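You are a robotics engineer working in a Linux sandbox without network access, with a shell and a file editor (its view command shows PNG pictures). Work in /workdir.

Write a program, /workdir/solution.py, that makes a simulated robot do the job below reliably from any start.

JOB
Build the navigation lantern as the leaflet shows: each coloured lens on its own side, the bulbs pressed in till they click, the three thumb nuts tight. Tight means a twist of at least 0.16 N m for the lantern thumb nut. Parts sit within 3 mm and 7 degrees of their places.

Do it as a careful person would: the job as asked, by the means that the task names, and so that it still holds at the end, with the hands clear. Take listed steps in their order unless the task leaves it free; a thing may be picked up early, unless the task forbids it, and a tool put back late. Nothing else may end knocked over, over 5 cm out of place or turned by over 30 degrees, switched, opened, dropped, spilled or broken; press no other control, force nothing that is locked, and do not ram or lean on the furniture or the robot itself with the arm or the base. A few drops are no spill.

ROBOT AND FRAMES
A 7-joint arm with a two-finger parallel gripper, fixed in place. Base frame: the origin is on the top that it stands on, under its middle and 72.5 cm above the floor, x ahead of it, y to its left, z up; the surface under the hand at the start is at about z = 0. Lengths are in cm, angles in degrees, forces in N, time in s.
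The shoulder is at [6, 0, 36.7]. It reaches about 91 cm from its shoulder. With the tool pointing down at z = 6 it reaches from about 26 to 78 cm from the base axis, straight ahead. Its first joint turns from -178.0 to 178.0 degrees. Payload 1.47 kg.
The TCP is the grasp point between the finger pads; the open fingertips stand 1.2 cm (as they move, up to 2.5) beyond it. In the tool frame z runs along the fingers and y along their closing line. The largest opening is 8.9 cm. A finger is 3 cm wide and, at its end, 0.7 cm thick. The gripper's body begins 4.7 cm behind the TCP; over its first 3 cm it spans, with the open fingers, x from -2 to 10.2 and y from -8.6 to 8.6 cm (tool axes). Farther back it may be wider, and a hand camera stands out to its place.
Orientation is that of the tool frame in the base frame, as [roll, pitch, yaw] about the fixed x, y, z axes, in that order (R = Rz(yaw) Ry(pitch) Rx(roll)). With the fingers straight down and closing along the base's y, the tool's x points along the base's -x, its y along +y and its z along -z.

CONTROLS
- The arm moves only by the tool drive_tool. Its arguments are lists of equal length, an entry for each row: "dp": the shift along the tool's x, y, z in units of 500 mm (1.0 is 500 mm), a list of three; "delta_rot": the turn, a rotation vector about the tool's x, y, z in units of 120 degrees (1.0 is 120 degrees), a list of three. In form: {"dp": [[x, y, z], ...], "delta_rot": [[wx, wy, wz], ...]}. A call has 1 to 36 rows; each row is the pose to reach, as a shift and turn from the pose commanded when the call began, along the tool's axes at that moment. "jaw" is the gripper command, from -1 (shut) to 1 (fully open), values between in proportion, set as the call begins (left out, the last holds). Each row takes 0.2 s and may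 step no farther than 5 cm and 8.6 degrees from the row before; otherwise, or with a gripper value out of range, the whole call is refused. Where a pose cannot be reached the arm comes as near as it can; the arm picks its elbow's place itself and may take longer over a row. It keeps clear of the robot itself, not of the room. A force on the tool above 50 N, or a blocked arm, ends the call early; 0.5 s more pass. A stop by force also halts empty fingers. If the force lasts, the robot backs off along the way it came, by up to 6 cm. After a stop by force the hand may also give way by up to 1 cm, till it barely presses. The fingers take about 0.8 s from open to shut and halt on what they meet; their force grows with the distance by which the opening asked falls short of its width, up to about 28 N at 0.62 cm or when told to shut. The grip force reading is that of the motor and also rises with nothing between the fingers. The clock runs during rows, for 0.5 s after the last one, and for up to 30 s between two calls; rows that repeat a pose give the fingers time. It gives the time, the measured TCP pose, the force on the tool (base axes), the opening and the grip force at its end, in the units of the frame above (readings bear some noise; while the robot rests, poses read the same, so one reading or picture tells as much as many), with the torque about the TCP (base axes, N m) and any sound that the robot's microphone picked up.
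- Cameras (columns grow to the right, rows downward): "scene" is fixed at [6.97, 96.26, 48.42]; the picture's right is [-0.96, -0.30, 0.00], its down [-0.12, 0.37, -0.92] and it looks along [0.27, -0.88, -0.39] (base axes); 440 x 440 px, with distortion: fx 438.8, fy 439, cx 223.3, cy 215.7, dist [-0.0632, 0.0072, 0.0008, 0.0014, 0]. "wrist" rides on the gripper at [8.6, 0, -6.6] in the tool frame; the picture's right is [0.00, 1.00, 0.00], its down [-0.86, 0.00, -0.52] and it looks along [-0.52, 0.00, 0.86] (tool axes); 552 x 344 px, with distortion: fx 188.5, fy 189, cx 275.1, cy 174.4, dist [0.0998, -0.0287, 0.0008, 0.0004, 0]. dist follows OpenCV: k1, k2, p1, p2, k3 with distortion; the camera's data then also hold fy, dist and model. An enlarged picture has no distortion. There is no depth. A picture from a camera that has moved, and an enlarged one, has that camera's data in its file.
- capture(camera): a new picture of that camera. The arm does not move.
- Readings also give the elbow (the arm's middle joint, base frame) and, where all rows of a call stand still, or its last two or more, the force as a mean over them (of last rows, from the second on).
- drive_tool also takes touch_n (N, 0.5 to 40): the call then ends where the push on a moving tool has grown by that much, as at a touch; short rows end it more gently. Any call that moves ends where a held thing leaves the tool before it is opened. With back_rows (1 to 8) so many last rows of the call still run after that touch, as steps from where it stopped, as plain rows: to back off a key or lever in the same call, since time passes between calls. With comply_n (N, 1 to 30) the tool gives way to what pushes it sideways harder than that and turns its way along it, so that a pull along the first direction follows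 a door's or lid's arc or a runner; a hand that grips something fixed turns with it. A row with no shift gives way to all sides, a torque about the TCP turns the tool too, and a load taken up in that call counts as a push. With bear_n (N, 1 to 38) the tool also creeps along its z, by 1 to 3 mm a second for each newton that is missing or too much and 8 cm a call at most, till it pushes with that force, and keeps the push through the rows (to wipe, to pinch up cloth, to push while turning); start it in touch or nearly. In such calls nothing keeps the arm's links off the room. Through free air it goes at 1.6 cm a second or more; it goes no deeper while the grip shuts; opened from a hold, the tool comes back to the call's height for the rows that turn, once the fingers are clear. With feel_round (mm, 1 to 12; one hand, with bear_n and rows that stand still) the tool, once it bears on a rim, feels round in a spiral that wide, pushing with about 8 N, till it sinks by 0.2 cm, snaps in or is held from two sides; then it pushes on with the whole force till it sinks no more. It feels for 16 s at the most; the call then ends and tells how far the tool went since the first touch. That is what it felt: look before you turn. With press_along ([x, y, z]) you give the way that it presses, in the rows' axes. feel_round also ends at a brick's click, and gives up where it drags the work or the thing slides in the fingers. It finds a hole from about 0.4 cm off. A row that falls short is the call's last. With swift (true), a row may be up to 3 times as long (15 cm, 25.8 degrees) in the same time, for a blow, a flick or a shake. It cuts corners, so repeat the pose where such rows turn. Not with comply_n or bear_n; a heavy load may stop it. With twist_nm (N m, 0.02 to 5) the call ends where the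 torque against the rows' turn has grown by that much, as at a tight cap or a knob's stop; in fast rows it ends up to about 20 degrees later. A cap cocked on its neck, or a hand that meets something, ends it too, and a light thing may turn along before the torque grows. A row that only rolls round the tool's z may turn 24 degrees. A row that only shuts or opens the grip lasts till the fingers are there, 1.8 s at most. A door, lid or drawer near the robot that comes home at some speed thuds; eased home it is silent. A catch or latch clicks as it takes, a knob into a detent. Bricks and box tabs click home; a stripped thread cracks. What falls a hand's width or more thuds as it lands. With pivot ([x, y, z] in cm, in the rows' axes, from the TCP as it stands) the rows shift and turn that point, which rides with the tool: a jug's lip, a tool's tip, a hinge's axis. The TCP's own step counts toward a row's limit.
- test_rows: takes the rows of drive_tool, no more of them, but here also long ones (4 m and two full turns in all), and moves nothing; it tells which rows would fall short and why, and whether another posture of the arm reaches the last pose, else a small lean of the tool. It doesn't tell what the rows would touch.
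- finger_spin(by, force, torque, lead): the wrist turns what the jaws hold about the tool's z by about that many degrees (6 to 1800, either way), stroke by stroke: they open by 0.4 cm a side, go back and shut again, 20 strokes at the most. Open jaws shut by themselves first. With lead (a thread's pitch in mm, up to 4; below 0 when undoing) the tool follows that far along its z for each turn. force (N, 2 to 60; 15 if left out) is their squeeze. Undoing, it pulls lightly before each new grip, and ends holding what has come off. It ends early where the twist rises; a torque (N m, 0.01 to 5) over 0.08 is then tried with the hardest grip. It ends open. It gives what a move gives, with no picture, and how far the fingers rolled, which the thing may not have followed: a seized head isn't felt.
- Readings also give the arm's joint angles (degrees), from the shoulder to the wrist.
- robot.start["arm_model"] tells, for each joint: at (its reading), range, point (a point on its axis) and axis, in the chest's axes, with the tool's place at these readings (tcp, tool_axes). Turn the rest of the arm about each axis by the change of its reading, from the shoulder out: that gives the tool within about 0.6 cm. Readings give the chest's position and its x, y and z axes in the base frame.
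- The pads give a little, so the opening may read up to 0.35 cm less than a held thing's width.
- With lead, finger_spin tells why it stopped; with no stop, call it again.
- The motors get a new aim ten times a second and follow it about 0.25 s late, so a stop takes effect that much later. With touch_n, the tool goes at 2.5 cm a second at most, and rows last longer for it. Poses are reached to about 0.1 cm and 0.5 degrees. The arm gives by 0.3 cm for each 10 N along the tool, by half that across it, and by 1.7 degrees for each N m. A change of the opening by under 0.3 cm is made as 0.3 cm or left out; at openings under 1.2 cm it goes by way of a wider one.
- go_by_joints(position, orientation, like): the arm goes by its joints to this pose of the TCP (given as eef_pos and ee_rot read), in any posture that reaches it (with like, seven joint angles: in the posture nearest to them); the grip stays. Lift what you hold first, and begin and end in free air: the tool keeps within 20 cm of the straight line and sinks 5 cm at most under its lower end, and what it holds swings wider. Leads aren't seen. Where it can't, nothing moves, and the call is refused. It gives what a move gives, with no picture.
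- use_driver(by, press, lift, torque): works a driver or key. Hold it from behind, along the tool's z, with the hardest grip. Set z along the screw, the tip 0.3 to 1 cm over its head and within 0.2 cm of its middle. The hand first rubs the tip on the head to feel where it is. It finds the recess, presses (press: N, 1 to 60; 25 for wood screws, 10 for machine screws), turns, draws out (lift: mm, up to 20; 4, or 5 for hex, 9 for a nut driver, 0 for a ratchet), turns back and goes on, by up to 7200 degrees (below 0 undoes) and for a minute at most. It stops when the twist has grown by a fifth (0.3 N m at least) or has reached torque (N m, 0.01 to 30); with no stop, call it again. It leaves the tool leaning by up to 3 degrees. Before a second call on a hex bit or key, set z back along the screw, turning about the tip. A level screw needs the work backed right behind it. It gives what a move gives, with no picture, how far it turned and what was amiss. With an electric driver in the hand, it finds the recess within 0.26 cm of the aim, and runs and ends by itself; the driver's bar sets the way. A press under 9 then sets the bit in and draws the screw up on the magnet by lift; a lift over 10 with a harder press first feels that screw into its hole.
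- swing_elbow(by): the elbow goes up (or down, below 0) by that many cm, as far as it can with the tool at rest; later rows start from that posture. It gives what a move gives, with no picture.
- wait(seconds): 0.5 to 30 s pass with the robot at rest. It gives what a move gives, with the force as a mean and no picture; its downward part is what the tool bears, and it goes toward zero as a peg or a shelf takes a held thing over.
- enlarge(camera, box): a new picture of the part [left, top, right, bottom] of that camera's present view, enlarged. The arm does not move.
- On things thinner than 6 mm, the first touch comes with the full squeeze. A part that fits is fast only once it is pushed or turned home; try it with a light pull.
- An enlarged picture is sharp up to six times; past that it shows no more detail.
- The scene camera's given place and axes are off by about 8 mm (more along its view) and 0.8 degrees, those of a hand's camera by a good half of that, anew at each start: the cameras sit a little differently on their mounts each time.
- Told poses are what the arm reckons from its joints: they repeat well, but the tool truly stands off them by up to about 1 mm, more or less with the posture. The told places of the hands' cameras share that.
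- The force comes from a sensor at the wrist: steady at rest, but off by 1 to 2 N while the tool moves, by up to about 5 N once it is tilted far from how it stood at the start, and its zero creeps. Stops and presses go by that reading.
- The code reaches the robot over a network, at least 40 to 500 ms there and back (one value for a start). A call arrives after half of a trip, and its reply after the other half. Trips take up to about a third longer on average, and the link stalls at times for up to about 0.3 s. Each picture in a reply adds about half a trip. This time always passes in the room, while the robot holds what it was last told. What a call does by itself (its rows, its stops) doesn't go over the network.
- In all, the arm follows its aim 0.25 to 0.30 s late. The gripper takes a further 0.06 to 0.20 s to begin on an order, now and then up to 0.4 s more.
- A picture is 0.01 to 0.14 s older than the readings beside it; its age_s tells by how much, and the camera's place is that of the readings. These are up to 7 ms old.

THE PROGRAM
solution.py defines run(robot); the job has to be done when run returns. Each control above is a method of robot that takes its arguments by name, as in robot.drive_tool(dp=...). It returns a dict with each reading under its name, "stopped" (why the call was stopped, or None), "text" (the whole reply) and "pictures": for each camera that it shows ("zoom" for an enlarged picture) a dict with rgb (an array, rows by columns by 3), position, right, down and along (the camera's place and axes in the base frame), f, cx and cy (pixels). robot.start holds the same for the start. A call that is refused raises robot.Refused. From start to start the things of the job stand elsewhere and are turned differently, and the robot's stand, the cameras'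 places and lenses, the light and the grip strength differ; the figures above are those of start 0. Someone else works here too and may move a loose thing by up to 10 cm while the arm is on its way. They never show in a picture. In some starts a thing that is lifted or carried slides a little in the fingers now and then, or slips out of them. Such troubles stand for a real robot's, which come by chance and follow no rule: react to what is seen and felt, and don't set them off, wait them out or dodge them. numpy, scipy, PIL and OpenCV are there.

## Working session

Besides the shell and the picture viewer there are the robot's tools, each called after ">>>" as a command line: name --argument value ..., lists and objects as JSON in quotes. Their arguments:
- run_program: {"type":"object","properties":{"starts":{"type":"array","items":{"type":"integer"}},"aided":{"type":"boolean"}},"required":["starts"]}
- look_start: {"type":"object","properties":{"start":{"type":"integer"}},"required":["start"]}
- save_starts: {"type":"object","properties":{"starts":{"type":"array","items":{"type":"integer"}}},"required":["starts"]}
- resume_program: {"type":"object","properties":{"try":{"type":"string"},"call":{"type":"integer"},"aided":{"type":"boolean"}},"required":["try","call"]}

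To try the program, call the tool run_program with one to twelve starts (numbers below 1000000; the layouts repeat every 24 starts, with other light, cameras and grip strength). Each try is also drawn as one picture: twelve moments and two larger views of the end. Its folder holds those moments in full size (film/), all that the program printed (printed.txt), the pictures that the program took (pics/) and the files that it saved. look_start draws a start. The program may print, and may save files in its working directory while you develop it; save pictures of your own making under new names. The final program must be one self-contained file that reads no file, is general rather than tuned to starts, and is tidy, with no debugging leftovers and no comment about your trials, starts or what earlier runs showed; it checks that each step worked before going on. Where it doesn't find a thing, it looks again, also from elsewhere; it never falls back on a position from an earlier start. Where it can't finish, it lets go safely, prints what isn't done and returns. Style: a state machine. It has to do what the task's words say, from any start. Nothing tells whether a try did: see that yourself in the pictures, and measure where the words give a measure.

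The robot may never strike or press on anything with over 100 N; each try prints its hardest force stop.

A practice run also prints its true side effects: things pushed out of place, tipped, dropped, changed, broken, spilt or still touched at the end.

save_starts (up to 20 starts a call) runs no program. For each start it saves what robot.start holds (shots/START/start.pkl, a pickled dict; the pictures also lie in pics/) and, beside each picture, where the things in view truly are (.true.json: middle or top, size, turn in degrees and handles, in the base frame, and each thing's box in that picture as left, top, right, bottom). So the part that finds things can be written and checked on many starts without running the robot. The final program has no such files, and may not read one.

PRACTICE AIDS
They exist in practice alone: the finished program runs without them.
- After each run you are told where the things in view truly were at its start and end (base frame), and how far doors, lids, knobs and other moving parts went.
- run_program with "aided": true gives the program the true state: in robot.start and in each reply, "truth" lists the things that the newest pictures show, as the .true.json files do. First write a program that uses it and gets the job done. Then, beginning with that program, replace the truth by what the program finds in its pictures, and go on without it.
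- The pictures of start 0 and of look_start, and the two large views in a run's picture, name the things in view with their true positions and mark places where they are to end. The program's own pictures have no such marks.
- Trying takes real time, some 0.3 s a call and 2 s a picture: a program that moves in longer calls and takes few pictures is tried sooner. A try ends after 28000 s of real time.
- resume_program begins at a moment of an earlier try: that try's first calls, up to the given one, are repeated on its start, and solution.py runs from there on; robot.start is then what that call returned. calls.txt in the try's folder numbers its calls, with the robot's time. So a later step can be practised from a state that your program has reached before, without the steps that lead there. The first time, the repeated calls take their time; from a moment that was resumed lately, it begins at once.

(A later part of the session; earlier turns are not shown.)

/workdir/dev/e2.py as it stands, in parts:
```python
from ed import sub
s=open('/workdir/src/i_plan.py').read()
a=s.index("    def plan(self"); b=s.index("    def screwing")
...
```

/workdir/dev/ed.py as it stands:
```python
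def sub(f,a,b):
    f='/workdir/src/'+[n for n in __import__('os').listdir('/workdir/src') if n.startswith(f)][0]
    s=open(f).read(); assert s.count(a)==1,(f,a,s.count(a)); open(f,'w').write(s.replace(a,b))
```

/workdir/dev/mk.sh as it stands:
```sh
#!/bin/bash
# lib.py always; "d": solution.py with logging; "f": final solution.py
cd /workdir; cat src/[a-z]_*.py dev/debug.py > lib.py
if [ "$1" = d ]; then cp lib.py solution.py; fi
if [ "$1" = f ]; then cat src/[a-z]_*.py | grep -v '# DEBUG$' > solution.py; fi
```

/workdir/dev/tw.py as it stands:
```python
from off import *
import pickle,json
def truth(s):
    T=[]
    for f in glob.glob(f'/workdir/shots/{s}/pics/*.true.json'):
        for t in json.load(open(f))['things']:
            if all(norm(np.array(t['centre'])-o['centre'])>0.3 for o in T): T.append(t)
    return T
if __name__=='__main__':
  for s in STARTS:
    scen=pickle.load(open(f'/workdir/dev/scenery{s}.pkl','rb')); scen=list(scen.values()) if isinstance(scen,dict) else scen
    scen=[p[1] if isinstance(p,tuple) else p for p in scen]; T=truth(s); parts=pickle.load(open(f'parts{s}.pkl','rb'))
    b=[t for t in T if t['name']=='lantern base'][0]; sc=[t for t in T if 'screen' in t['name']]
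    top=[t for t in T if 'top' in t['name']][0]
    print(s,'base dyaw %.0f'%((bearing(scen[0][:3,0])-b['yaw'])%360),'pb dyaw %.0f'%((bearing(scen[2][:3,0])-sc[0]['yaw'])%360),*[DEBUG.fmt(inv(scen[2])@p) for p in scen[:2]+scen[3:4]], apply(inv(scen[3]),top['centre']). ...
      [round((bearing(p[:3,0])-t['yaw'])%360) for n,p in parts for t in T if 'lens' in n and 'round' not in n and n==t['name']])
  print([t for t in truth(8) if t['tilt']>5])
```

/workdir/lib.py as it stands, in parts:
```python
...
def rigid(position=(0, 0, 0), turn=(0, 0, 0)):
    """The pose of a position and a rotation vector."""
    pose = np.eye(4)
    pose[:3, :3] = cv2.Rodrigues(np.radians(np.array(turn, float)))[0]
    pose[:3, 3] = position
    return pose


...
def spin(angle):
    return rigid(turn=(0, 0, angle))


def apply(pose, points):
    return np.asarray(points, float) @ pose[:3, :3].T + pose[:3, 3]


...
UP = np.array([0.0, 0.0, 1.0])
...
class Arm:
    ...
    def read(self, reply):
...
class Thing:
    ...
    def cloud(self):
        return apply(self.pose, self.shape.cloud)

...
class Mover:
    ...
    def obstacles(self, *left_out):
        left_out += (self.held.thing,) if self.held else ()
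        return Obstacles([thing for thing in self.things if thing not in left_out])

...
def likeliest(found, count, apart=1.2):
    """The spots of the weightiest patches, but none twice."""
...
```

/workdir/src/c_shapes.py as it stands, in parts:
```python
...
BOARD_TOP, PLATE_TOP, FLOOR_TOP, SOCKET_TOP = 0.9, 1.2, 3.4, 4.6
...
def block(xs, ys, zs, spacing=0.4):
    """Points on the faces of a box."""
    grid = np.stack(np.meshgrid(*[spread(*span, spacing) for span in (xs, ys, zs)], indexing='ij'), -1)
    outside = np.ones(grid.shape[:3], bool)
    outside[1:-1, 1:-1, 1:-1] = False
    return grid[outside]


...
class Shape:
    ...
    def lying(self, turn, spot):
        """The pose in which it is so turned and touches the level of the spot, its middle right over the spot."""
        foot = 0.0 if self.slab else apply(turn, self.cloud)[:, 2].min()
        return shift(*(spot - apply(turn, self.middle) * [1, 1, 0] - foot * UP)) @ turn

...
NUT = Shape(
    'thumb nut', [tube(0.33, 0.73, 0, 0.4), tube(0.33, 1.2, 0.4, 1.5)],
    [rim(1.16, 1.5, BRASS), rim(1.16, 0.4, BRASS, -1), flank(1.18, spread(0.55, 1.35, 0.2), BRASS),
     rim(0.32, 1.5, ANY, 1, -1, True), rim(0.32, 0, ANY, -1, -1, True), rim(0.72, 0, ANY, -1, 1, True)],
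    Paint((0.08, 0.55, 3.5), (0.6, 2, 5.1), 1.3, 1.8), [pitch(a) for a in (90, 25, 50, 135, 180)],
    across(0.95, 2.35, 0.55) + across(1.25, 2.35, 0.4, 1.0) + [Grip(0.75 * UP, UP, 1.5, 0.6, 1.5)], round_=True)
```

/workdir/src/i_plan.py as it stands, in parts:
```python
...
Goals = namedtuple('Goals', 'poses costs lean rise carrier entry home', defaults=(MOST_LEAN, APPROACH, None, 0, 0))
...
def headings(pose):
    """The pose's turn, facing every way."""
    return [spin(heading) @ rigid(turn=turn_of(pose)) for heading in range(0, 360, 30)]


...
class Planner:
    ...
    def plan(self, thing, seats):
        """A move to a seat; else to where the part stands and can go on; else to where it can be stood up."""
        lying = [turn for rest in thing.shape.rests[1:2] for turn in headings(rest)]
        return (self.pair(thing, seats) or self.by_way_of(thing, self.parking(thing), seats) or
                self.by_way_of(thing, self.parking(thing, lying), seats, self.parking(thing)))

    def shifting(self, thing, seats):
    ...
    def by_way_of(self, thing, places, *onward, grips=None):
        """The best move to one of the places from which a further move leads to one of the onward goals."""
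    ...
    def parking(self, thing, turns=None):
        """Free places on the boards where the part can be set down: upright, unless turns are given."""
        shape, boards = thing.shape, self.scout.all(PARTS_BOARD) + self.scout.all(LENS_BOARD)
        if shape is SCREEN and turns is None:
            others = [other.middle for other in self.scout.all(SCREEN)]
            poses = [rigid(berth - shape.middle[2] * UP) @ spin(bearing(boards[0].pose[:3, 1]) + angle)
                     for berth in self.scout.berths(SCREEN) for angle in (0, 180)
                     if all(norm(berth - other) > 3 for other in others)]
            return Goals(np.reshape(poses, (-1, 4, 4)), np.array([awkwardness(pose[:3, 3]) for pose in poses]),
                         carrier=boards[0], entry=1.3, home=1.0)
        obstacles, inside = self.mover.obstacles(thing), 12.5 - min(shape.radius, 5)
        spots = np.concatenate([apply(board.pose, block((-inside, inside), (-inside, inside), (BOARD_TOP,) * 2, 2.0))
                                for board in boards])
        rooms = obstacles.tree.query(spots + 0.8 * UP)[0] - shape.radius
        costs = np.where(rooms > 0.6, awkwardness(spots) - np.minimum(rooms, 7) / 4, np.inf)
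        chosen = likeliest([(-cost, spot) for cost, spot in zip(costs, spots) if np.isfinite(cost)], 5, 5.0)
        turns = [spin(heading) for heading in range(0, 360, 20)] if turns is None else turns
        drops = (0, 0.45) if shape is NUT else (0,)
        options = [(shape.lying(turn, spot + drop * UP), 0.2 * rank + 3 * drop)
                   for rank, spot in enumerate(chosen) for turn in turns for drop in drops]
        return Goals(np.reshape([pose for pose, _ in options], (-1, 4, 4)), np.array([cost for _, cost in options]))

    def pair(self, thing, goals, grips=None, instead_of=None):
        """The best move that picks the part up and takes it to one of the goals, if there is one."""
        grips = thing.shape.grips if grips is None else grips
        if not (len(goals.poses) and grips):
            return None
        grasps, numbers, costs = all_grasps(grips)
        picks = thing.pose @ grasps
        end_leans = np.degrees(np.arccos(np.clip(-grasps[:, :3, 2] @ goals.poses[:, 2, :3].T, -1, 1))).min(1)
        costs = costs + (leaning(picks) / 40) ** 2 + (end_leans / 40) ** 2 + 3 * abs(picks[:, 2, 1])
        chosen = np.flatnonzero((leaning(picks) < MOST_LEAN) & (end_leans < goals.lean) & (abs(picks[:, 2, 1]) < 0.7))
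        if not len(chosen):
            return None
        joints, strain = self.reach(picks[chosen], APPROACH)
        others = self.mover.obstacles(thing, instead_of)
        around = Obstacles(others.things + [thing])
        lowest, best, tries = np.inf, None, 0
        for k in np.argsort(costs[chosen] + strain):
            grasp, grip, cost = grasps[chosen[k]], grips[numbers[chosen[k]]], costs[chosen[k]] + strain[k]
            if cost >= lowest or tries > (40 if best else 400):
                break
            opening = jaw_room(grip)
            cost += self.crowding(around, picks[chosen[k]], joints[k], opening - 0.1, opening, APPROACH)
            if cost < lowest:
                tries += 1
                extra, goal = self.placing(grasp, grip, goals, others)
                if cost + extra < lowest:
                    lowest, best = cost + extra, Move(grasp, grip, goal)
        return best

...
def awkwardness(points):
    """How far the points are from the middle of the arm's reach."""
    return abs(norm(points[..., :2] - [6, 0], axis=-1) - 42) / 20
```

```bash
cd /workdir/dev && cat > e3.py <<'EOF'
from ed import sub
s=open('/workdir/src/i_plan.py').read()
a=s.index("        obstacles, inside = self.mover.obstacles(thing), 12.5"); b=s.index("    def pair(")
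s=s[:a]+'''        obstacles, inside = self.mover.obstacles(thing), 12.5 - min(shape.radius, 4.5)
        spots = np.concatenate([apply(board.pose, block((-inside, inside), (-inside, inside), (BOARD_TOP,) * 2, 2.0))
                                for board in boards])
        turns = [spin(heading) for heading in range(0, 360, 20)] if turns is None else turns
        poses = [shape.lying(turn, 0 * UP) for turn in turns]
        clouds = np.reshape([apply(pose, shape.cloud[::len(shape.cloud) // 40]) for pose in poses], (len(poses), -1, 3))
        rooms = obstacles.tree.query(spots[:, None, None] + clouds, distance_upper_bound=7)[0].min(2, initial=7)
        costs = np.where(rooms > 0.8, awkwardness(spots)[:, None] - rooms / 4, np.inf)
        chosen = likeliest([(-costs[i].min(), spot) for i, spot in enumerate(spots) if np.isfinite(costs[i]).any()], 5, 5)
        options = [(rigid(spot + drop * UP) @ pose, cost + 3 * drop) for spot in chosen
                   for pose, cost in zip(poses, costs[norm(spots - spot, axis=1).argmin()] - costs.min())
                   for drop in ((0, 0.45) if shape is NUT else (0,)) if np.isfinite(cost)]
        return Goals(np.reshape([pose for pose, _ in options], (-1, 4, 4)), np.array([cost for _, cost in options]))

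'''+s[b:]
open('/workdir/src/i_plan.py','w').write(s)
sub('i_',"""        lying = [turn for rest in thing.shape.rests[1:2] for turn in headings(rest)]
        return (self.pair(thing, seats) or self.by_way_of(thing, self.parking(thing), seats) or
                self.by_way_of(thing, self.parking(thing, lying), seats, self.parking(thing)))
""","""        move = self.pair(thing, seats) or self.by_way_of(thing, self.parking(thing), seats)
        for rest in thing.shape.rests[1:2]:
            move = move or self.by_way_of(thing, self.parking(thing, headings(rest)), seats, self.parking(thing))
        return move
""")
sub('i_',"np.reshape([apply(pose, shape.cloud[::len(shape.cloud) // 40]) for pose in poses], (len(poses), -1, 3))","np.array([apply(pose, shape.cloud[::len(shape.cloud) // 40]) for pose in poses])")
EOF
python e3.py; ./mk.sh; time OMP_NUM_THREADS=1 timeout 560 python pl.py 10 20 16 8| sed 's/ t0.0//' 
```

```text
start 10 base (28.70 -32.80 0.00|h-180.0)
  bulb         (35.34 -65.57 1.69|h-65.0 t90.0) | park 10>10 4.0s | park 30>60 1.7s | seat 0>0 1.0s
  green starbo (15.94 -3.50 0.95|h0.0) | park 30>30 4.6s | seat 0>0 1.7s
  bulb         (30.60 -73.84 0.79|h-113.0 t90.0) | park 30>30 3.1s | park 40>50 2.1s | seat 0>0 1.0s
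start 20 base (25.40 -28.30 0.00|h176.0)
  bulb         (44.54 -58.08 0.79|h50.0 t90.0) | park 0>0 7.7s | park 30>60 2.5s | seat 0>0 1.6s
  green starbo (10.94 1.50 0.95|h0.0) | park 30>30 4.8s | seat 0>0 2.1s
  red port len (10.94 -12.00 0.95|h0.0) | park 30>30 4.7s | seat 10>10 1.9s
  bulb         (22.10 -71.59 0.79|h3.0 t90.0) | park 10>10 3.9s | park 40>50 1.8s | seat 0>0 0.8s
start 16 base (29.50 -14.50 0.00|h-180.0)
  bulb         (27.72 -26.55 2.06|h-126.0 t112.0) ROUGH | park 13>13 31.2s | park 22>0 6.4s | park 50>40 2.2s | seat 0>0 1.4s
  green starbo (13.94 16.62 0.95|h1.0) | park 30>30 6.1s | seat 10>10 1.9s
  red port len (14.84 6.44 0.95|h-3.0) | park 30>30 2.9s | seat 10>10 0.8s
start 8 base (46.00 4.30 0.00|h135.0)
  bulb         (31.60 -33.97 0.79|h-1.0 t90.0) | park 60>60 3.2s | park 40>50 2.4s | seat 0>0 1.3s
  bulb         (44.90 -10.78 1.88|h-80.0 t109.0) ROUGH | park 15>15 39.3s | park 19>0 5.7s | park 40>50 1.9s | seat 0>0 0.9s
  light screen (22.60 -6.40 0.95|h-135.0) | park 30>30 2.4s | seat 10>10 0.5s
  light screen (17.00 -12.00 0.95|h-135.0) | park 20>20 4.4s | seat 10>10 0.9s
real	2m11.211s
user	4m6.568s
sys	0m0.432s
```

```bash
cd /workdir/dev && ./mk.sh d
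```

```text
(no output)
```

>>> run_program --starts '[0,1,5,7,8,9,11,13,16,17,20,23]'

```text
start 0: the program ran to its end; ended at 1710 s after 1658 calls; force stops 0; side effects: none; picture: runs/026_start0/film.png
truly, at the start (base frame, cm): lantern base middle [32.4, 7.0, 7.5], turned 88.0 degrees; red port lens middle [20.5, 23.0, 3.2], turned -90.0 degrees; light screen middle [20.5, -10.5, 3.1], turned -90.0 degrees; white stern lens middle [26.6, 25.5, 3.2], turned 85.0 degrees; light screen middle [20.5, -18.5, 3.1], turned -90.0 degrees; green starboard lens middle [20.5, 36.5, 3.2], turned -90.0 degrees; light screen middle [20.5, -26.5, 3.1], turned -90.0 degrees; middle deck middle [39.3, -15.4, 2.6], turned -90.0 degrees; round anchor lens middle [40.0, 21.6, 3.2], turned 105.0 degrees; lantern top middle [37.6, 43.0, 2.6], turned 38.0 degrees; lantern bulb middle [31.8, -4.1, 0.8], turned 63.0 degrees; lantern bulb middle [28.8, -17.2, 1.7], turned -39.0 degrees; lantern bulb middle [26.5, -21.5, 2.7], turned -90.0 degrees; lantern bulb middle [31.5, -35.5, 0.8], turned 12.0 degrees; lantern thumb nut middle [38.0, -24.9, 1.7], turned 97.0 degrees; lantern thumb nut middle [33.3, -31.0, 1.7], turned -25.0 degrees
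truly, at the end (base frame, cm): lantern base middle [32.4, 6.9, 7.5], turned 88.0 degrees; red port lens middle [34.9, 10.7, 5.7], turned -34.0 degrees; white stern lens middle [28.2, 7.1, 5.7], turned 88.0 degrees; middle deck middle [32.5, 7.0, 8.9], turned 88.0 degrees; round anchor lens middle [32.5, 6.9, 10.7], turned -41.0 degrees; lantern top middle [32.4, 7.0, 14.2], turned 88.0 degrees; lantern thumb nut middle [33.2, -31.0, 1.7], turned -25.0 degrees; lens board middle [31.5, 30.0, 0.8], turned -90.0 degrees; davit crank handle middle [60.0, 49.5, 2.0], turned -86.0 degrees
Setback in CHOOSE: the bulb has gone from its place
Setback in CHECK: the lantern top is not in its seat
Setback in CHOOSE: no sight of a lantern top
Setback in CHOOSE: no sight of a lantern top
Setback in CHOOSE: no sight of a lantern top
Setback in CHOOSE: no sight of a lantern top
Setback in CHOOSE: no sight of a lantern top
Setback in CHOOSE: no sight of a lantern top
Setback in CHOOSE: no sight of a lantern top
Setback in CHOOSE: no sight of a lantern top
Setback in CHOOSE: no sight of a lantern top
Setback in CHOOSE: no sight of a lantern top
Setback in CHOOSE: no sight of a lantern top
Setback in CHOOSE: no sight of a lantern top
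Setback in CHOOSE: no sight of a lantern top
Setback in CHOOSE: no sight of a lantern top
Giving up: no sight of a lantern top. Not done: lantern top, thumb nut, thumb nut, thumb nut, tightening the nuts.

start 1: the program ran to its end; ended at 2077 s after 1385 calls; force stops 0; side effects: none; picture: runs/026_start1/film.png
truly, at the start (base frame, cm): lantern base middle [38.9, -24.3, 7.5], turned 97.0 degrees; red port lens middle [19.0, -6.8, 3.2], turned -89.0 degrees; light screen middle [20.5, -40.5, 3.1], turned -90.0 degrees; white stern lens middle [23.2, 3.4, 3.2], turned -94.0 degrees; light screen middle [20.5, -48.5, 3.1], turned -90.0 degrees; green starboard lens middle [18.7, 6.7, 3.2], turned -89.0 degrees; light screen middle [20.5, -56.5, 3.1], turned -90.0 degrees; middle deck middle [35.8, -41.5, 2.6], turned 0.0 degrees; round anchor lens middle [40.5, -9.4, 3.2], turned 43.0 degrees; lantern top middle [37.8, 11.1, 2.9], turned 67.0 degrees; lantern bulb middle [46.7, -39.1, 1.3], turned 28.0 degrees; lantern bulb middle [37.0, -50.9, 1.7], turned 49.0 degrees; lantern bulb middle [42.6, -64.9, 0.8], turned -84.0 degrees; lantern bulb middle [30.8, -66.7, 0.8], turned -1.0 degrees; lantern thumb nut middle [38.7, -55.4, 1.7], turned -154.0 degrees; lantern thumb nut middle [40.0, -61.3, 1.7], turned 166.0 degrees
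truly, at the end (base frame, cm): lantern base middle [39.0, -24.3, 7.5], turned 98.0 degrees; white stern lens middle [34.8, -24.8, 5.7], turned 98.0 degrees; green starboard lens middle [42.0, -27.7, 5.7], turned -139.0 degrees; middle deck middle [39.0, -24.3, 8.9], turned 98.0 degrees; round anchor lens middle [38.9, -24.3, 10.7], turned 55.0 degrees; lantern top middle [39.0, -24.3, 14.2], turned 97.0 degrees; lantern thumb nut middle [44.3, -23.6, 14.7], turned -139.0 degrees; lantern thumb nut middle [36.3, -19.6, 14.7], turned -169.0 degrees; lantern thumb nut middle [37.6, -29.5, 14.7], turned 27.0 degrees; leaflet middle [60.1, -25.5, 13.3], turned -89.0 degrees; bulb board middle [31.5, -49.0, 1.1], turned -90.0 degrees; lens board middle [29.9, 0.4, 0.8], turned -89.0 degrees
Setback in SURVEY: no sight of the lens board
Setback in SURVEY: no sight of the lens board
Setback in SURVEY: no sight of the lens board
Setback in SURVEY: no sight of the lens board
Setback in SURVEY: no sight of the lens board
Setback in SURVEY: no sight of the lens board
Setback in SURVEY: no sight of the lens board
Setback in SURVEY: no sight of the lens board
Setback in SURVEY: no sight of the lens board
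Setback in SURVEY: no sight of the lens board
Setback in SEAT: the green starboard lens met something over its seat
Setback in SEAT: the green starboard lens met something over its seat
Setback in SEAT: the green starboard lens met something over its seat
Setback in SEAT: the green starboard lens met something over its seat
Setback in SEAT: the green starboard lens met something over its seat
Setback in SEAT: the green starboard lens met something over its seat
Setback in SEAT: the green starboard lens met something over its seat
Setback in SEAT: the green starboard lens met something over its seat
Setback in PICK: the round anchor lens is not where it was
Setback in CHOOSE: the round anchor lens has gone from its place
The lantern is built and its three nuts are tight.

start 5: the program ran to its end; ended at 3632 s after 2505 calls; force stops 0; side effects: lantern bulb3 is still touched; picture: runs/026_start5/film.png
truly, at the start (base frame, cm): lantern base middle [30.6, -29.2, 7.5], turned -93.0 degrees; red port lens middle [20.5, -12.0, 3.2], turned -90.0 degrees; light screen middle [20.5, -45.5, 3.1], turned -90.0 degrees; white stern lens middle [26.6, -11.5, 3.2], turned -90.0 degrees; light screen middle [20.5, -53.5, 3.1], turned -90.0 degrees; green starboard lens middle [20.5, 1.5, 3.2], turned -90.0 degrees; light screen middle [20.5, -61.5, 3.1], turned -90.0 degrees; middle deck middle [37.2, -47.1, 2.6], turned -14.0 degrees; round anchor lens middle [43.4, -15.5, 3.2], turned -22.0 degrees; lantern top middle [33.0, 8.5, 2.5], turned -118.0 degrees; lantern bulb middle [32.6, -64.1, 1.7], turned 142.0 degrees; lantern bulb middle [25.8, -37.8, 0.8], turned -91.0 degrees; lantern bulb middle [39.2, -58.0, 1.7], turned 140.0 degrees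; lantern bulb middle [31.7, -68.7, 0.8], turned 16.0 degrees; lantern thumb nut middle [34.8, -58.3, 1.7], turned 29.0 degrees; lantern thumb nut middle [37.4, -66.5, 1.7], turned 109.0 degrees
truly, at the end (base frame, cm): lantern base middle [30.6, -29.2, 7.5], turned -93.0 degrees; red port lens middle [27.8, -32.8, 5.7], turned 143.0 degrees; white stern lens middle [34.7, -29.4, 5.7], turned -93.0 degrees; light screen middle [31.5, -31.7, 5.6], turned 109.0 degrees; green starboard lens middle [28.3, -25.3, 5.7], turned 31.0 degrees; middle deck middle [30.5, -29.3, 8.9], turned -93.0 degrees; round anchor lens middle [43.4, -15.5, 3.2], turned -22.0 degrees; lantern top middle [33.0, 8.5, 2.5], turned -118.0 degrees; lantern bulb middle [30.1, -42.0, 21.7], turned 81.0 degrees; lantern thumb nut middle [34.8, -58.3, 1.7], turned 29.0 degrees; lantern thumb nut middle [37.4, -66.5, 1.7], turned 109.0 degrees; lantern thumb nut middle [43.3, -64.2, 1.7], turned -57.0 degrees; bulb board middle [31.5, -54.0, 1.1], turned -90.0 degrees; leaflet middle [59.4, -27.7, 13.3], turned -88.0 degrees; lens board middle [31.5, -5.0, 0.8], turned -90.0 degrees; teak scrubbing brush middle [59.5, -66.5, 2.0], turned -97.0 degrees
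Setback in CARRY: the arm could not follow its way
Setback in CARRY: the arm could not follow its way
Setback in CARRY: the arm could not follow its way
Setback in CARRY: the arm could not follow its way
Setback in CARRY: the arm could not follow its way
Setback in CARRY: the arm could not follow its way
Setback in CARRY: the arm could not follow its way
Setback in CARRY: the arm could not follow its way
Setback in CARRY: the arm could not follow its way
Setback in CARRY: the arm could not follow its way
Setback in CARRY: the arm could not follow its way
Setback in CARRY: the arm could not follow its way
Setback in CARRY: the arm could not follow its way
Setback in CARRY: the arm could not follow its way
Setback in CARRY: the arm could not follow its way
Giving up: the arm could not follow its way. Not done: bulb, round anchor lens, lantern top, thumb nut, thumb nut, thumb nut, tightening the nuts.

start 7: the program ran to its end; ended at 500 s after 240 calls; force stops 0; side effects: none; picture: runs/026_start7/film.png
truly, at the start (base frame, cm): lantern base middle [31.6, -24.4, 7.5], turned 171.0 degrees; red port lens middle [20.2, -6.0, 3.2], turned -80.0 degrees; light screen middle [20.5, -40.5, 3.1], turned -90.0 degrees; white stern lens middle [33.3, -5.0, 3.2], turned 74.0 degrees; light screen middle [20.5, -48.5, 3.1], turned -90.0 degrees; green starboard lens middle [18.0, 7.3, 3.2], turned -80.0 degrees; light screen middle [20.5, -56.5, 3.1], turned -90.0 degrees; middle deck middle [38.3, -43.2, 2.6], turned -90.0 degrees; round anchor lens middle [44.6, -3.8, 3.2], turned -154.0 degrees; lantern top middle [32.2, 12.2, 2.9], turned 139.0 degrees; lantern bulb middle [33.3, -63.4, 1.2], turned -23.0 degrees; lantern bulb middle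 [26.5, -45.5, 2.7], turned -90.0 degrees; lantern bulb middle [34.6, -55.4, 1.7], turned -59.0 degrees; lantern bulb middle [28.7, -56.1, 1.7], turned -104.0 degrees; lantern thumb nut middle [40.6, -53.9, 1.7], turned 103.0 degrees; lantern thumb nut middle [39.1, -58.7, 1.7], turned 176.0 degrees
truly, at the end (base frame, cm): lantern base middle [31.6, -24.4, 7.5], turned 171.0 degrees; red port lens middle [20.2, -6.0, 3.2], turned -80.0 degrees; light screen middle [20.5, -40.5, 3.1], turned -90.0 degrees; white stern lens middle [33.3, -5.0, 3.2], turned 74.0 degrees; light screen middle [20.5, -48.5, 3.1], turned -90.0 degrees; green starboard lens middle [18.0, 7.3, 3.2], turned -80.0 degrees; light screen middle [20.5, -56.5, 3.1], turned -90.0 degrees; middle deck middle [38.3, -43.2, 2.6], turned -90.0 degrees; round anchor lens middle [44.6, -3.8, 3.2], turned -154.0 degrees; lantern top middle [32.2, 12.2, 2.9], turned 139.0 degrees; lantern bulb middle [33.3, -63.4, 1.2], turned -23.0 degrees; lantern bulb middle [26.5, -45.5, 2.7], turned -90.0 degrees; lantern bulb middle [34.6, -55.4, 1.7], turned -59.0 degrees; lantern bulb middle [28.7, -56.1, 1.7], turned -104.0 degrees; lantern thumb nut middle [40.6, -53.9, 1.7], turned 103.0 degrees; lantern thumb nut middle [39.1, -58.7, 1.7], turned 176.0 degrees
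Setback in SURVEY: no sight of the lens board
Setback in SURVEY: no sight of the lens board
Setback in SURVEY: no sight of the lens board
Setback in SURVEY: no sight of the parts board
Setback in SURVEY: no sight of the lens board
Setback in SURVEY: no sight of the parts board
Setback in SURVEY: no sight of the parts board
Setback in SURVEY: no sight of the parts board
Setback in SURVEY: no sight of the lens board
Setback in SURVEY: no sight of the parts board
Setback in SURVEY: no sight of the parts board
Setback in SURVEY: no sight of the parts board
Setback in SURVEY: no sight of the parts board
Setback in SURVEY: no sight of the parts board
Setback in SURVEY: no sight of the lens board
Giving up: no sight of the lens board. Not done: bulb, bulb, bulb, light screen, light screen, light screen, green starboard lens, white stern lens, red port lens, middle deck, bulb, round anchor lens, lantern top, thumb nut, thumb nut, thumb nut, tightening the nuts.

start 8: the program ran to its end; ended at 735 s after 240 calls; force stops 0; side effects: none; picture: runs/026_start8/film.png
truly, at the start (base frame, cm): lantern base middle [46.0, 4.3, 7.5], turned -135.0 degrees; red port lens middle [53.7, 24.7, 3.2], turned -138.0 degrees; light screen middle [28.3, -0.7, 3.1], turned -135.0 degrees; white stern lens middle [58.2, 20.5, 3.2], turned -138.0 degrees; light screen middle [22.6, -6.4, 3.1], turned -135.0 degrees; green starboard lens middle [63.7, 33.8, 3.2], turned -138.0 degrees; light screen middle [17.0, -12.0, 3.1], turned -135.0 degrees; middle deck middle [38.4, -19.9, 2.6], turned 39.0 degrees; round anchor lens middle [65.2, 6.0, 3.2], turned -13.0 degrees; lantern top middle [74.9, 25.2, 2.9], turned -24.0 degrees; lantern bulb middle [44.6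, -9.1, 1.3], turned 100.0 degrees; lantern bulb middle [33.4, -34.0, 0.8], turned -1.0 degrees; lantern bulb middle [33.8, -7.2, 1.7], turned -22.0 degrees; lantern bulb middle [14.8, -23.8, 0.8], turned -67.0 degrees; lantern thumb nut middle [34.4, -31.0, 1.1], turned 35.0 degrees; lantern thumb nut middle [25.5, -29.5, 1.1], turned -134.0 degrees
truly, at the end (base frame, cm): lantern base middle [46.0, 4.3, 7.5], turned -135.0 degrees; red port lens middle [53.7, 24.7, 3.2], turned -138.0 degrees; light screen middle [28.3, -0.7, 3.1], turned -135.0 degrees; white stern lens middle [58.2, 20.5, 3.2], turned -138.0 degrees; light screen middle [22.6, -6.4, 3.1], turned -135.0 degrees; green starboard lens middle [63.7, 33.8, 3.2], turned -138.0 degrees; light screen middle [17.0, -12.0, 3.1], turned -135.0 degrees; middle deck middle [38.4, -19.9, 2.6], turned 39.0 degrees; round anchor lens middle [65.2, 6.0, 3.2], turned -13.0 degrees; lantern top middle [74.9, 25.2, 2.9], turned -24.0 degrees; lantern bulb middle [44.6, -9.1, 1.3], turned 100.0 degrees; lantern bulb middle [33.4, -34.0, 0.8], turned -1.0 degrees; lantern bulb middle [33.8, -7.2, 1.7], turned -22.0 degrees; lantern bulb middle [14.8, -23.8, 0.8], turned -67.0 degrees; lantern thumb nut middle [34.4, -31.0, 1.1], turned 35.0 degrees; lantern thumb nut middle [25.5, -29.5, 1.1], turned -134.0 degrees
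Setback in SURVEY: no sight of the parts board
Setback in SURVEY: no sight of the parts board
Setback in SURVEY: no sight of the parts board
Setback in SURVEY: no sight of the parts board
Setback in SURVEY: no sight of the parts board
Setback in SURVEY: no sight of the parts board
Setback in SURVEY: no sight of the parts board
Setback in SURVEY: no sight of the parts board
Setback in SURVEY: no sight of the parts board
Setback in SURVEY: no sight of the parts board
Setback in SURVEY: no sight of the parts board
Setback in SURVEY: no sight of the parts board
Setback in SURVEY: no sight of the parts board
Setback in SURVEY: no sight of the parts board
Setback in SURVEY: no sight of the parts board
Giving up: no sight of the parts board. Not done: bulb, bulb, bulb, light screen, light screen, light screen, green starboard lens, white stern lens, red port lens, middle deck, bulb, round anchor lens, lantern top, thumb nut, thumb nut, thumb nut, tightening the nuts.

start 9: the program ran to its end; ended at 2289 s after 1701 calls; force stops 0; side effects: none; picture: runs/026_start9/film.png
truly, at the start (base frame, cm): lantern base middle [38.8, 14.7, 7.5], turned -5.0 degrees; red port lens middle [21.6, 32.5, 3.2], turned -85.0 degrees; light screen middle [20.5, -0.5, 3.1], turned -90.0 degrees; white stern lens middle [27.6, 33.6, 3.2], turned -85.0 degrees; light screen middle [20.5, -8.5, 3.1], turned -90.0 degrees; green starboard lens middle [20.4, 45.9, 3.2], turned -85.0 degrees; light screen middle [20.5, -16.5, 3.1], turned -90.0 degrees; middle deck middle [38.3, -3.2, 2.6], turned -90.0 degrees; round anchor lens middle [41.8, 36.7, 3.2], turned 158.0 degrees; lantern top middle [34.4, 51.3, 2.9], turned 142.0 degrees; lantern bulb middle [29.4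, -0.8, 1.7], turned -57.0 degrees; lantern bulb middle [33.3, -19.4, 1.7], turned 19.0 degrees; lantern bulb middle [39.1, -20.0, 1.7], turned -30.0 degrees; lantern bulb middle [26.5, -17.5, 2.7], turned -90.0 degrees; lantern thumb nut middle [34.6, -13.7, 1.7], turned 95.0 degrees; lantern thumb nut middle [44.2, -13.0, 1.7], turned 45.0 degrees
truly, at the end (base frame, cm): lantern base middle [38.8, 14.7, 7.5], turned -5.0 degrees; white stern lens middle [39.1, 18.9, 5.7], turned -4.0 degrees; green starboard lens middle [34.9, 12.4, 5.7], turned 119.0 degrees; middle deck middle [38.9, 14.7, 8.9], turned -5.0 degrees; round anchor lens middle [38.9, 14.8, 10.7], turned 129.0 degrees; lantern top middle [38.8, 14.6, 14.2], turned -5.0 degrees; lantern thumb nut middle [34.6, -13.7, 1.7], turned 95.0 degrees; lantern thumb nut middle [44.2, -13.0, 1.7], turned 45.0 degrees; lantern thumb nut middle [42.9, -20.7, 1.7], turned 9.0 degrees; lens board middle [32.0, 40.5, 0.8], turned -85.0 degrees
Setback in CHOOSE: the light screen has gone from its place
Setback in CHECK: the red port lens does not sit right
Setback in CHECK: the lantern top is not in its seat
Setback in CHOOSE: no sight of a lantern top
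Setback in CHOOSE: no sight of a lantern top
Setback in CHOOSE: no sight of a lantern top
Setback in CHOOSE: no sight of a lantern top
Setback in CHOOSE: no sight of a lantern top
Setback in CHOOSE: no sight of a lantern top
Setback in CHOOSE: no sight of a lantern top
Setback in CHOOSE: no sight of a lantern top
Setback in CHOOSE: no sight of a lantern top
Setback in CHOOSE: no sight of a lantern top
Setback in CHOOSE: no sight of a lantern top
Setback in CHOOSE: no sight of a lantern top
Setback in CHOOSE: no sight of a lantern top
Setback in CHOOSE: no sight of a lantern top
Giving up: no sight of a lantern top. Not done: lantern top, thumb nut, thumb nut, thumb nut, tightening the nuts.

start 11: the program ran to its end; ended at 949 s after 567 calls; force stops 0; side effects: none; picture: runs/026_start11/film.png
truly, at the start (base frame, cm): lantern base middle [29.2, -35.3, 7.5], turned -92.0 degrees; red port lens middle [20.5, -15.7, 3.2], turned -90.0 degrees; light screen middle [20.5, -50.5, 3.1], turned -90.0 degrees; white stern lens middle [36.0, -16.0, 3.2], turned 106.0 degrees; light screen middle [20.5, -58.5, 3.1], turned -90.0 degrees; green starboard lens middle [20.6, -2.2, 3.2], turned -90.0 degrees; light screen middle [20.5, -66.5, 3.1], turned -90.0 degrees; middle deck middle [38.3, -53.2, 2.6], turned -90.0 degrees; round anchor lens middle [44.1, -23.0, 2.8], turned 120.0 degrees; lantern top middle [36.4, 3.3, 2.8], turned -30.0 degrees; lantern bulb middle [56.0, -65.4, 0.8], turned 0.0 degrees; lantern bulb middle [26.5, -55.5, 2.7], turned -90.0 degrees; lantern bulb middle [26.5, -61.5, 2.7], turned -90.0 degrees; lantern bulb middle [29.1, -69.0, 1.7], turned -154.0 degrees; lantern thumb nut middle [32.5, -64.5, 1.7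], turned -90.0 degrees; lantern thumb nut middle [36.9, -65.0, 1.7], turned 99.0 degrees
truly, at the end (base frame, cm): lantern base middle [29.2, -35.3, 7.5], turned -92.0 degrees; red port lens middle [26.6, -39.0, 5.7], turned 144.0 degrees; white stern lens middle [33.4, -35.6, 5.7], turned -93.0 degrees; green starboard lens middle [26.8, -31.5, 5.7], turned 31.0 degrees; middle deck middle [29.2, -35.3, 8.9], turned -92.0 degrees; round anchor lens middle [44.1, -23.0, 2.8], turned 120.0 degrees; lantern top middle [36.4, 3.3, 2.8], turned -30.0 degrees; lantern bulb middle [56.0, -65.4, 0.8], turned 0.0 degrees; lantern thumb nut middle [32.5, -64.5, 1.7], turned -90.0 degrees; lantern thumb nut middle [36.9, -65.0, 1.7], turned 99.0 degrees; lantern thumb nut middle [41.0, -72.9, 0.9], turned 11.0 degrees; teak scrubbing brush middle [59.5, -71.5, 2.0], turned -97.0 degrees; bulb board middle [31.5, -59.0, 1.1], turned -90.0 degrees; winch grease tin middle [60.0, -88.0, 2.0], turned -70.0 degrees; leaflet middle [59.7, -34.6, 13.3], turned -91.0 degrees
Setback in CHOOSE: the bulb has gone from its place
Setback in CHOOSE: the bulb has gone from its place
Setback in CHOOSE: no way to grasp the bulb
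Setback in CHOOSE: no way to grasp the bulb
Setback in CHOOSE: no way to grasp the bulb
Setback in CHOOSE: no way to grasp the bulb
Setback in CHOOSE: no way to grasp the bulb
Setback in CHOOSE: no way to grasp the bulb
Setback in CHOOSE: no way to grasp the bulb
Setback in CHOOSE: no way to grasp the bulb
Setback in CHOOSE: no way to grasp the bulb
Setback in CHOOSE: no way to grasp the bulb
Setback in CHOOSE: no way to grasp the bulb
Setback in CHOOSE: no way to grasp the bulb
Setback in CHOOSE: no way to grasp the bulb
Giving up: no way to grasp the bulb. Not done: bulb, round anchor lens, lantern top, thumb nut, thumb nut, thumb nut, tightening the nuts.

start 13: the program ran to its end; ended at 2513 s after 1809 calls; force stops 0; side effects: none; picture: runs/026_start13/film.png
truly, at the start (base frame, cm): lantern base middle [29.5, -14.5, 7.5], turned -90.0 degrees; red port lens middle [19.9, 3.2, 3.2], turned -91.0 degrees; light screen middle [20.5, -30.5, 3.1], turned -90.0 degrees; white stern lens middle [29.1, 13.3, 3.2], turned 52.0 degrees; light screen middle [20.5, -38.5, 3.1], turned -90.0 degrees; green starboard lens middle [20.2, 16.7, 3.2], turned -91.0 degrees; light screen middle [20.5, -46.5, 3.1], turned -90.0 degrees; middle deck middle [38.3, -33.2, 2.6], turned -90.0 degrees; round anchor lens middle [40.9, -0.9, 3.2], turned -16.0 degrees; lantern top middle [44.8, 20.8, 2.2], turned -55.0 degrees; lantern bulb middle [24.3, -24.3, 0.8], turned 50.0 degrees; lantern bulb middle [26.5, -35.5, 2.7], turned -90.0 degrees; lantern bulb middle [29.6, -31.2, 1.7], turned -4.0 degrees; lantern bulb middle [31.8, -50.6, 1.7], turned 10.0 degrees; lantern thumb nut middle [37.7, -45.2, 1.7], turned 89.0 degrees; lantern thumb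 nut middle [40.2, -50.8, 1.7], turned 39.0 degrees
truly, at the end (base frame, cm): lantern base middle [29.4, -14.5, 7.5], turned -90.0 degrees; red port lens middle [26.8, -18.3, 5.7], turned 144.0 degrees; white stern lens middle [33.6, -14.5, 5.7], turned -89.0 degrees; green starboard lens middle [27.0, -10.7, 5.7], turned 34.0 degrees; middle deck middle [29.5, -14.5, 8.9], turned -90.0 degrees; round anchor lens middle [29.5, -14.5, 10.7], turned -53.0 degrees; lantern top middle [29.4, -14.5, 14.2], turned -90.0 degrees; lantern thumb nut middle [37.7, -45.2, 1.7], turned 89.0 degrees; lantern thumb nut middle [40.2, -50.8, 1.7], turned 39.0 degrees; lantern thumb nut middle [42.0, -45.0, 1.7], turned -90.0 degrees; lens board middle [31.1, 10.0, 0.8], turned -91.0 degrees
Setback in SEAT: the green starboard lens met something over its seat
Setback in CHECK: the red port lens does not sit right
Setback in CHECK: the lantern top is not in its seat
Setback in CHOOSE: no sight of a lantern top
Setback in CHOOSE: no sight of a lantern top
Setback in CHOOSE: no sight of a lantern top
Setback in CHOOSE: no sight of a lantern top
Setback in CHOOSE: no sight of a lantern top
Setback in CHOOSE: no sight of a lantern top
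Setback in CHOOSE: no sight of a lantern top
Setback in CHOOSE: no sight of a lantern top
Setback in CHOOSE: no sight of a lantern top
Setback in CHOOSE: no sight of a lantern top
Setback in CHOOSE: no sight of a lantern top
Setback in CHOOSE: no sight of a lantern top
Setback in CHOOSE: no sight of a lantern top
Setback in CHOOSE: no sight of a lantern top
Giving up: no sight of a lantern top. Not done: lantern top, thumb nut, thumb nut, thumb nut, tightening the nuts.

start 16: the program ran to its end; ended at 1115 s after 479 calls; force stops 0; side effects: none; picture: runs/026_start16/film.png
truly, at the start (base frame, cm): lantern base middle [29.5, -14.5, 7.5], turned -90.0 degrees; red port lens middle [19.4, 6.2, 3.2], turned -93.0 degrees; light screen middle [20.5, -30.5, 3.1], turned -90.0 degrees; white stern lens middle [31.7, 1.8, 3.2], turned -165.0 degrees; light screen middle [20.5, -38.5, 3.1], turned -90.0 degrees; green starboard lens middle [18.5, 16.7, 3.2], turned -89.0 degrees; light screen middle [20.5, -46.5, 3.1], turned -90.0 degrees; middle deck middle [38.3, -33.2, 2.6], turned -90.0 degrees; round anchor lens middle [41.6, -1.3, 3.2], turned 113.0 degrees; lantern top middle [37.1, 15.6, 2.9], turned -6.0 degrees; lantern bulb middle [26.5, -29.5, 2.7], turned -90.0 degrees; lantern bulb middle [28.7, -25.2, 1.4], turned 54.0 degrees; lantern bulb middle [32.7, -51.8, 1.7], turned 6.0 degrees; lantern bulb middle [31.2, -48.2, 1.7], turned -26.0 degrees; lantern thumb nut middle [35.6, -43.7, 1.7], turned -133.0 degrees; lantern thumb nut middle [38.5, -51.4, 1.7], turned -95.0 degrees
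truly, at the end (base frame, cm): lantern base middle [29.5, -14.5, 7.5], turned -90.0 degrees; red port lens middle [19.4, 6.7, 3.2], turned -94.0 degrees; light screen middle [30.5, -17.1, 5.6], turned 112.0 degrees; white stern lens middle [31.7, 2.0, 3.2], turned -166.0 degrees; light screen middle [22.5, -34.8, 1.1], turned -8.0 degrees; green starboard lens middle [18.7, 17.2, 3.2], turned -89.0 degrees; light screen middle [26.6, -14.5, 5.6], turned 0.0 degrees; middle deck middle [39.0, -33.1, 2.6], turned -91.0 degrees; round anchor lens middle [41.6, -1.2, 3.2], turned 112.0 degrees; lantern top middle [37.2, 15.8, 2.9], turned -6.0 degrees; lantern bulb middle [27.9, -16.8, 5.2], turned -56.0 degrees; lantern bulb middle [32.3, -14.5, 5.3], turned 131.0 degrees; lantern bulb middle [33.0, -51.8, 1.7], turned 57.0 degrees; lantern bulb middle [27.9, -12.2, 5.2], turned 12.0 degrees; lantern thumb nut middle [36.4, -43.9, 1.7], turned -135.0 degrees; lantern thumb nut middle [38.7, -51.5, 1.7], turned -94.0 degrees
Setback in PICK: the light screen did not come up
Setback in PICK: the light screen is not in the fingers
Setback in PICK: the light screen is not in the fingers
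Setback in PICK: the fingers did not get down to the light screen
Setback in CARRY: the arm was stopped on its way
Setback in PICK: the light screen is not in the fingers
Setback in PICK: the light screen is not in the fingers
Giving up: the light screen was picked up many times in vain. Not done: light screen, green starboard lens, white stern lens, red port lens, middle deck, bulb, round anchor lens, lantern top, thumb nut, thumb nut, thumb nut, tightening the nuts.

start 17: the program ran to its end; ended at 11592 s after 8127 calls; force stops 0; side effects: none; picture: runs/026_start17/film.png
truly, at the start (base frame, cm): lantern base middle [29.5, 45.5, 7.5], turned -90.0 degrees; red port lens middle [19.8, 62.2, 3.2], turned -86.0 degrees; light screen middle [20.5, 29.5, 3.1], turned -90.0 degrees; white stern lens middle [34.6, 63.8, 3.2], turned 179.0 degrees; light screen middle [20.5, 21.5, 3.1], turned -90.0 degrees; green starboard lens middle [18.9, 75.7, 3.2], turned -86.0 degrees; light screen middle [20.5, 13.5, 3.1], turned -90.0 degrees; middle deck middle [38.3, 26.8, 2.6], turned -90.0 degrees; round anchor lens middle [43.4, 56.1, 2.8], turned -106.0 degrees; lantern top middle [30.7, 78.4, 2.7], turned 164.0 degrees; lantern bulb middle [26.5, 30.5, 2.7], turned -90.0 degrees; lantern bulb middle [40.2, 11.0, 1.7], turned -166.0 degrees; lantern bulb middle [45.3, 10.6, 1.7], turned 94.0 degrees; lantern bulb middle [31.4, 3.5, 0.8], turned 121.0 degrees; lantern thumb nut middle [35.4, 16.2, 1.7], turned -177.0 degrees; lantern thumb nut middle [42.6, 16.7, 1.7], turned 55.0 degrees
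truly, at the end (base frame, cm): lantern base middle [29.5, 45.5, 7.5], turned -90.0 degrees; red port lens middle [26.9, 41.7, 5.7], turned 146.0 degrees; white stern lens middle [33.6, 45.5, 5.7], turned -91.0 degrees; green starboard lens middle [27.1, 49.4, 5.7], turned 33.0 degrees; middle deck middle [29.5, 45.5, 8.9], turned -90.0 degrees; round anchor lens middle [29.6, 45.5, 10.7], turned 35.0 degrees; lantern top middle [29.5, 45.5, 14.2], turned -90.0 degrees; lantern thumb nut middle [35.4, 16.2, 1.7], turned -177.0 degrees; lantern thumb nut middle [42.6, 16.7, 1.7], turned 55.0 degrees; lantern thumb nut middle [32.1, 9.8, 1.7], turned 3.0 degrees; lens board middle [30.4, 69.9, 0.8], turned -86.0 degrees
Setback in CHECK: the lantern top is not in its seat
Setback in CHOOSE: no sight of a lantern top
Setback in CHOOSE: no sight of a lantern top
Setback in CHOOSE: no sight of a lantern top
Setback in CHOOSE: no sight of a lantern top
Setback in CHOOSE: no sight of a lantern top
Setback in CHOOSE: no sight of a lantern top
Setback in CHOOSE: no sight of a lantern top
Setback in CHOOSE: no sight of a lantern top
Setback in CHOOSE: no sight of a lantern top
Setback in CHOOSE: no sight of a lantern top
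Setback in CHOOSE: no sight of a lantern top
Setback in CHOOSE: no sight of a lantern top
Setback in CHOOSE: no sight of a lantern top
Setback in CHOOSE: no sight of a lantern top
Giving up: no sight of a lantern top. Not done: lantern top, thumb nut, thumb nut, thumb nut, tightening the nuts.

start 20: the program ran to its end; ended at 2064 s after 1275 calls; force stops 0; side effects: none; picture: runs/026_start20/film.png
truly, at the start (base frame, cm): lantern base middle [25.4, -28.3, 7.5], turned -94.0 degrees; red port lens middle [15.5, -12.0, 3.2], turned -90.0 degrees; light screen middle [15.5, -45.5, 3.1], turned -90.0 degrees; white stern lens middle [32.8, -6.6, 3.2], turned -164.0 degrees; light screen middle [15.5, -53.5, 3.1], turned -90.0 degrees; green starboard lens middle [15.5, 1.5, 3.2], turned -90.0 degrees; light screen middle [15.5, -61.5, 3.1], turned -90.0 degrees; middle deck middle [31.0, -46.6, 2.6], turned 83.0 degrees; round anchor lens middle [21.6, -11.5, 3.2], turned -31.0 degrees; lantern top middle [31.6, 6.3, 2.9], turned 178.0 degrees; lantern bulb middle [21.5, -44.5, 2.7], turned -90.0 degrees; lantern bulb middle [45.7, -56.7, 0.8], turned 50.0 degrees; lantern bulb middle [33.0, -57.2, 1.7], turned -2.0 degrees; lantern bulb middle [23.9, -71.5, 0.8], turned 3.0 degrees; lantern thumb nut middle [35.8, -63.8, 1.7], turned -175.0 degrees; lantern thumb nut middle [31.2, -61.8, 1.7], turned -3.0 degrees
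truly, at the end (base frame, cm): lantern base middle [25.4, -28.3, 7.5], turned -94.0 degrees; red port lens middle [22.6, -31.9, 5.7], turned 143.0 degrees; white stern lens middle [29.6, -28.7, 5.7], turned -95.0 degrees; middle deck middle [25.4, -28.3, 8.9], turned -94.0 degrees; round anchor lens middle [25.4, -28.3, 10.7], turned -49.0 degrees; lantern top middle [25.3, -28.3, 14.2], turned -94.0 degrees; lantern thumb nut middle [27.8, -23.5, 14.7], turned -162.0 degrees; lantern thumb nut middle [20.0, -27.9, 14.7], turned 0.0 degrees; lantern thumb nut middle [27.1, -33.4, 14.7], turned -82.0 degrees; leaflet middle [53.5, -21.1, 13.3], turned -87.0 degrees; lens board middle [26.5, -5.0, 0.8], turned -90.0 degrees; bulb board middle [26.6, -54.0, 1.1], turned -90.0 degrees
Setback in PICK: the fingers did not get down to the green starboard lens
Setback in PICK: the fingers did not get down to the green starboard lens
Setback in PICK: the green starboard lens did not come up
Setback in PICK: the green starboard lens is not where it was
Setback in PICK: the round anchor lens is not where it was
Setback in CHOOSE: the round anchor lens has gone from its place
Setback in CARRY: the arm was stopped on its way
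The lantern is built and its three nuts are tight.

start 23: the program ran to its end; ended at 1954 s after 1684 calls; force stops 0; side effects: none; picture: runs/026_start23/film.png
truly, at the start (base frame, cm): lantern base middle [29.7, -35.2, 7.5], turned -94.0 degrees; red port lens middle [19.1, -13.9, 3.2], turned -96.0 degrees; light screen middle [20.5, -50.5, 3.1], turned -90.0 degrees; white stern lens middle [25.2, -14.0, 3.2], turned -96.0 degrees; light screen middle [20.5, -58.5, 3.1], turned -90.0 degrees; green starboard lens middle [20.4, -0.5, 3.2], turned -96.0 degrees; light screen middle [20.5, -66.5, 3.1], turned -90.0 degrees; middle deck middle [38.3, -53.2, 2.6], turned -90.0 degrees; round anchor lens middle [42.6, -22.1, 2.9], turned -170.0 degrees; lantern top middle [44.3, 3.5, 2.4], turned 28.0 degrees; lantern bulb middle [26.5, -49.5, 2.7], turned -90.0 degrees; lantern bulb middle [29.5, -48.6, 1.7], turned -97.0 degrees; lantern bulb middle [26.5, -61.5, 2.7], turned -90.0 degrees; lantern bulb middle [31.0, -73.6, 1.2], turned -57.0 degrees; lantern thumb nut middle [34.2, -66.0, 1.7], turned -114.0 degrees; lantern thumb nut middle [39.6, -66.8, 1.7], turned -135.0 degrees
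truly, at the end (base frame, cm): lantern base middle [29.6, -35.1, 7.5], turned -95.0 degrees; red port lens middle [26.8, -38.7, 5.7], turned 142.0 degrees; light screen middle [30.8, -32.8, 5.6], turned -117.0 degrees; white stern lens middle [33.7, -35.5, 5.7], turned -94.0 degrees; green starboard lens middle [27.4, -31.2, 5.7], turned 29.0 degrees; middle deck middle [29.6, -35.2, 8.9], turned -94.0 degrees; round anchor lens middle [29.7, -35.2, 10.7], turned -177.0 degrees; lantern top middle [29.6, -35.1, 14.2], turned -94.0 degrees; lantern thumb nut middle [34.0, -66.0, 1.7], turned -114.0 degrees; lantern thumb nut middle [39.4, -66.8, 1.7], turned -135.0 degrees; lantern thumb nut middle [44.4, -67.2, 1.7], turned -165.0 degrees; lens board middle [30.8, -8.0, 0.8], turned -96.0 degrees
Setback in SURVEY: no sight of the parts board
Setback in SURVEY: no sight of the parts board
Setback in SURVEY: no sight of the parts board
Setback in PICK: the light screen did not come up
Setback in SEAT: the green starboard lens met something over its seat
Setback in CHECK: the red port lens does not sit right
Setback in CHECK: the red port lens does not sit right
Setback in CHOOSE: the bulb has gone from its place
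Setback in CHECK: the lantern top is not in its seat
Setback in CHOOSE: no sight of a lantern top
Setback in CHOOSE: no sight of a lantern top
Setback in CHOOSE: no sight of a lantern top
Setback in CHOOSE: no sight of a lantern top
Setback in CHOOSE: no sight of a lantern top
Setback in CHOOSE: no sight of a lantern top
Setback in CHOOSE: no sight of a lantern top
Setback in CHOOSE: no sight of a lantern top
Setback in CHOOSE: no sight of a lantern top
Setback in CHOOSE: no sight of a lantern top
Setback in CHOOSE: no sight of a lantern top
Setback in CHOOSE: no sight of a lantern top
Setback in CHOOSE: no sight of a lantern top
Setback in CHOOSE: no sight of a lantern top
Giving up: no sight of a lantern top. Not done: lantern top, thumb nut, thumb nut, thumb nut, tightening the nuts.
```

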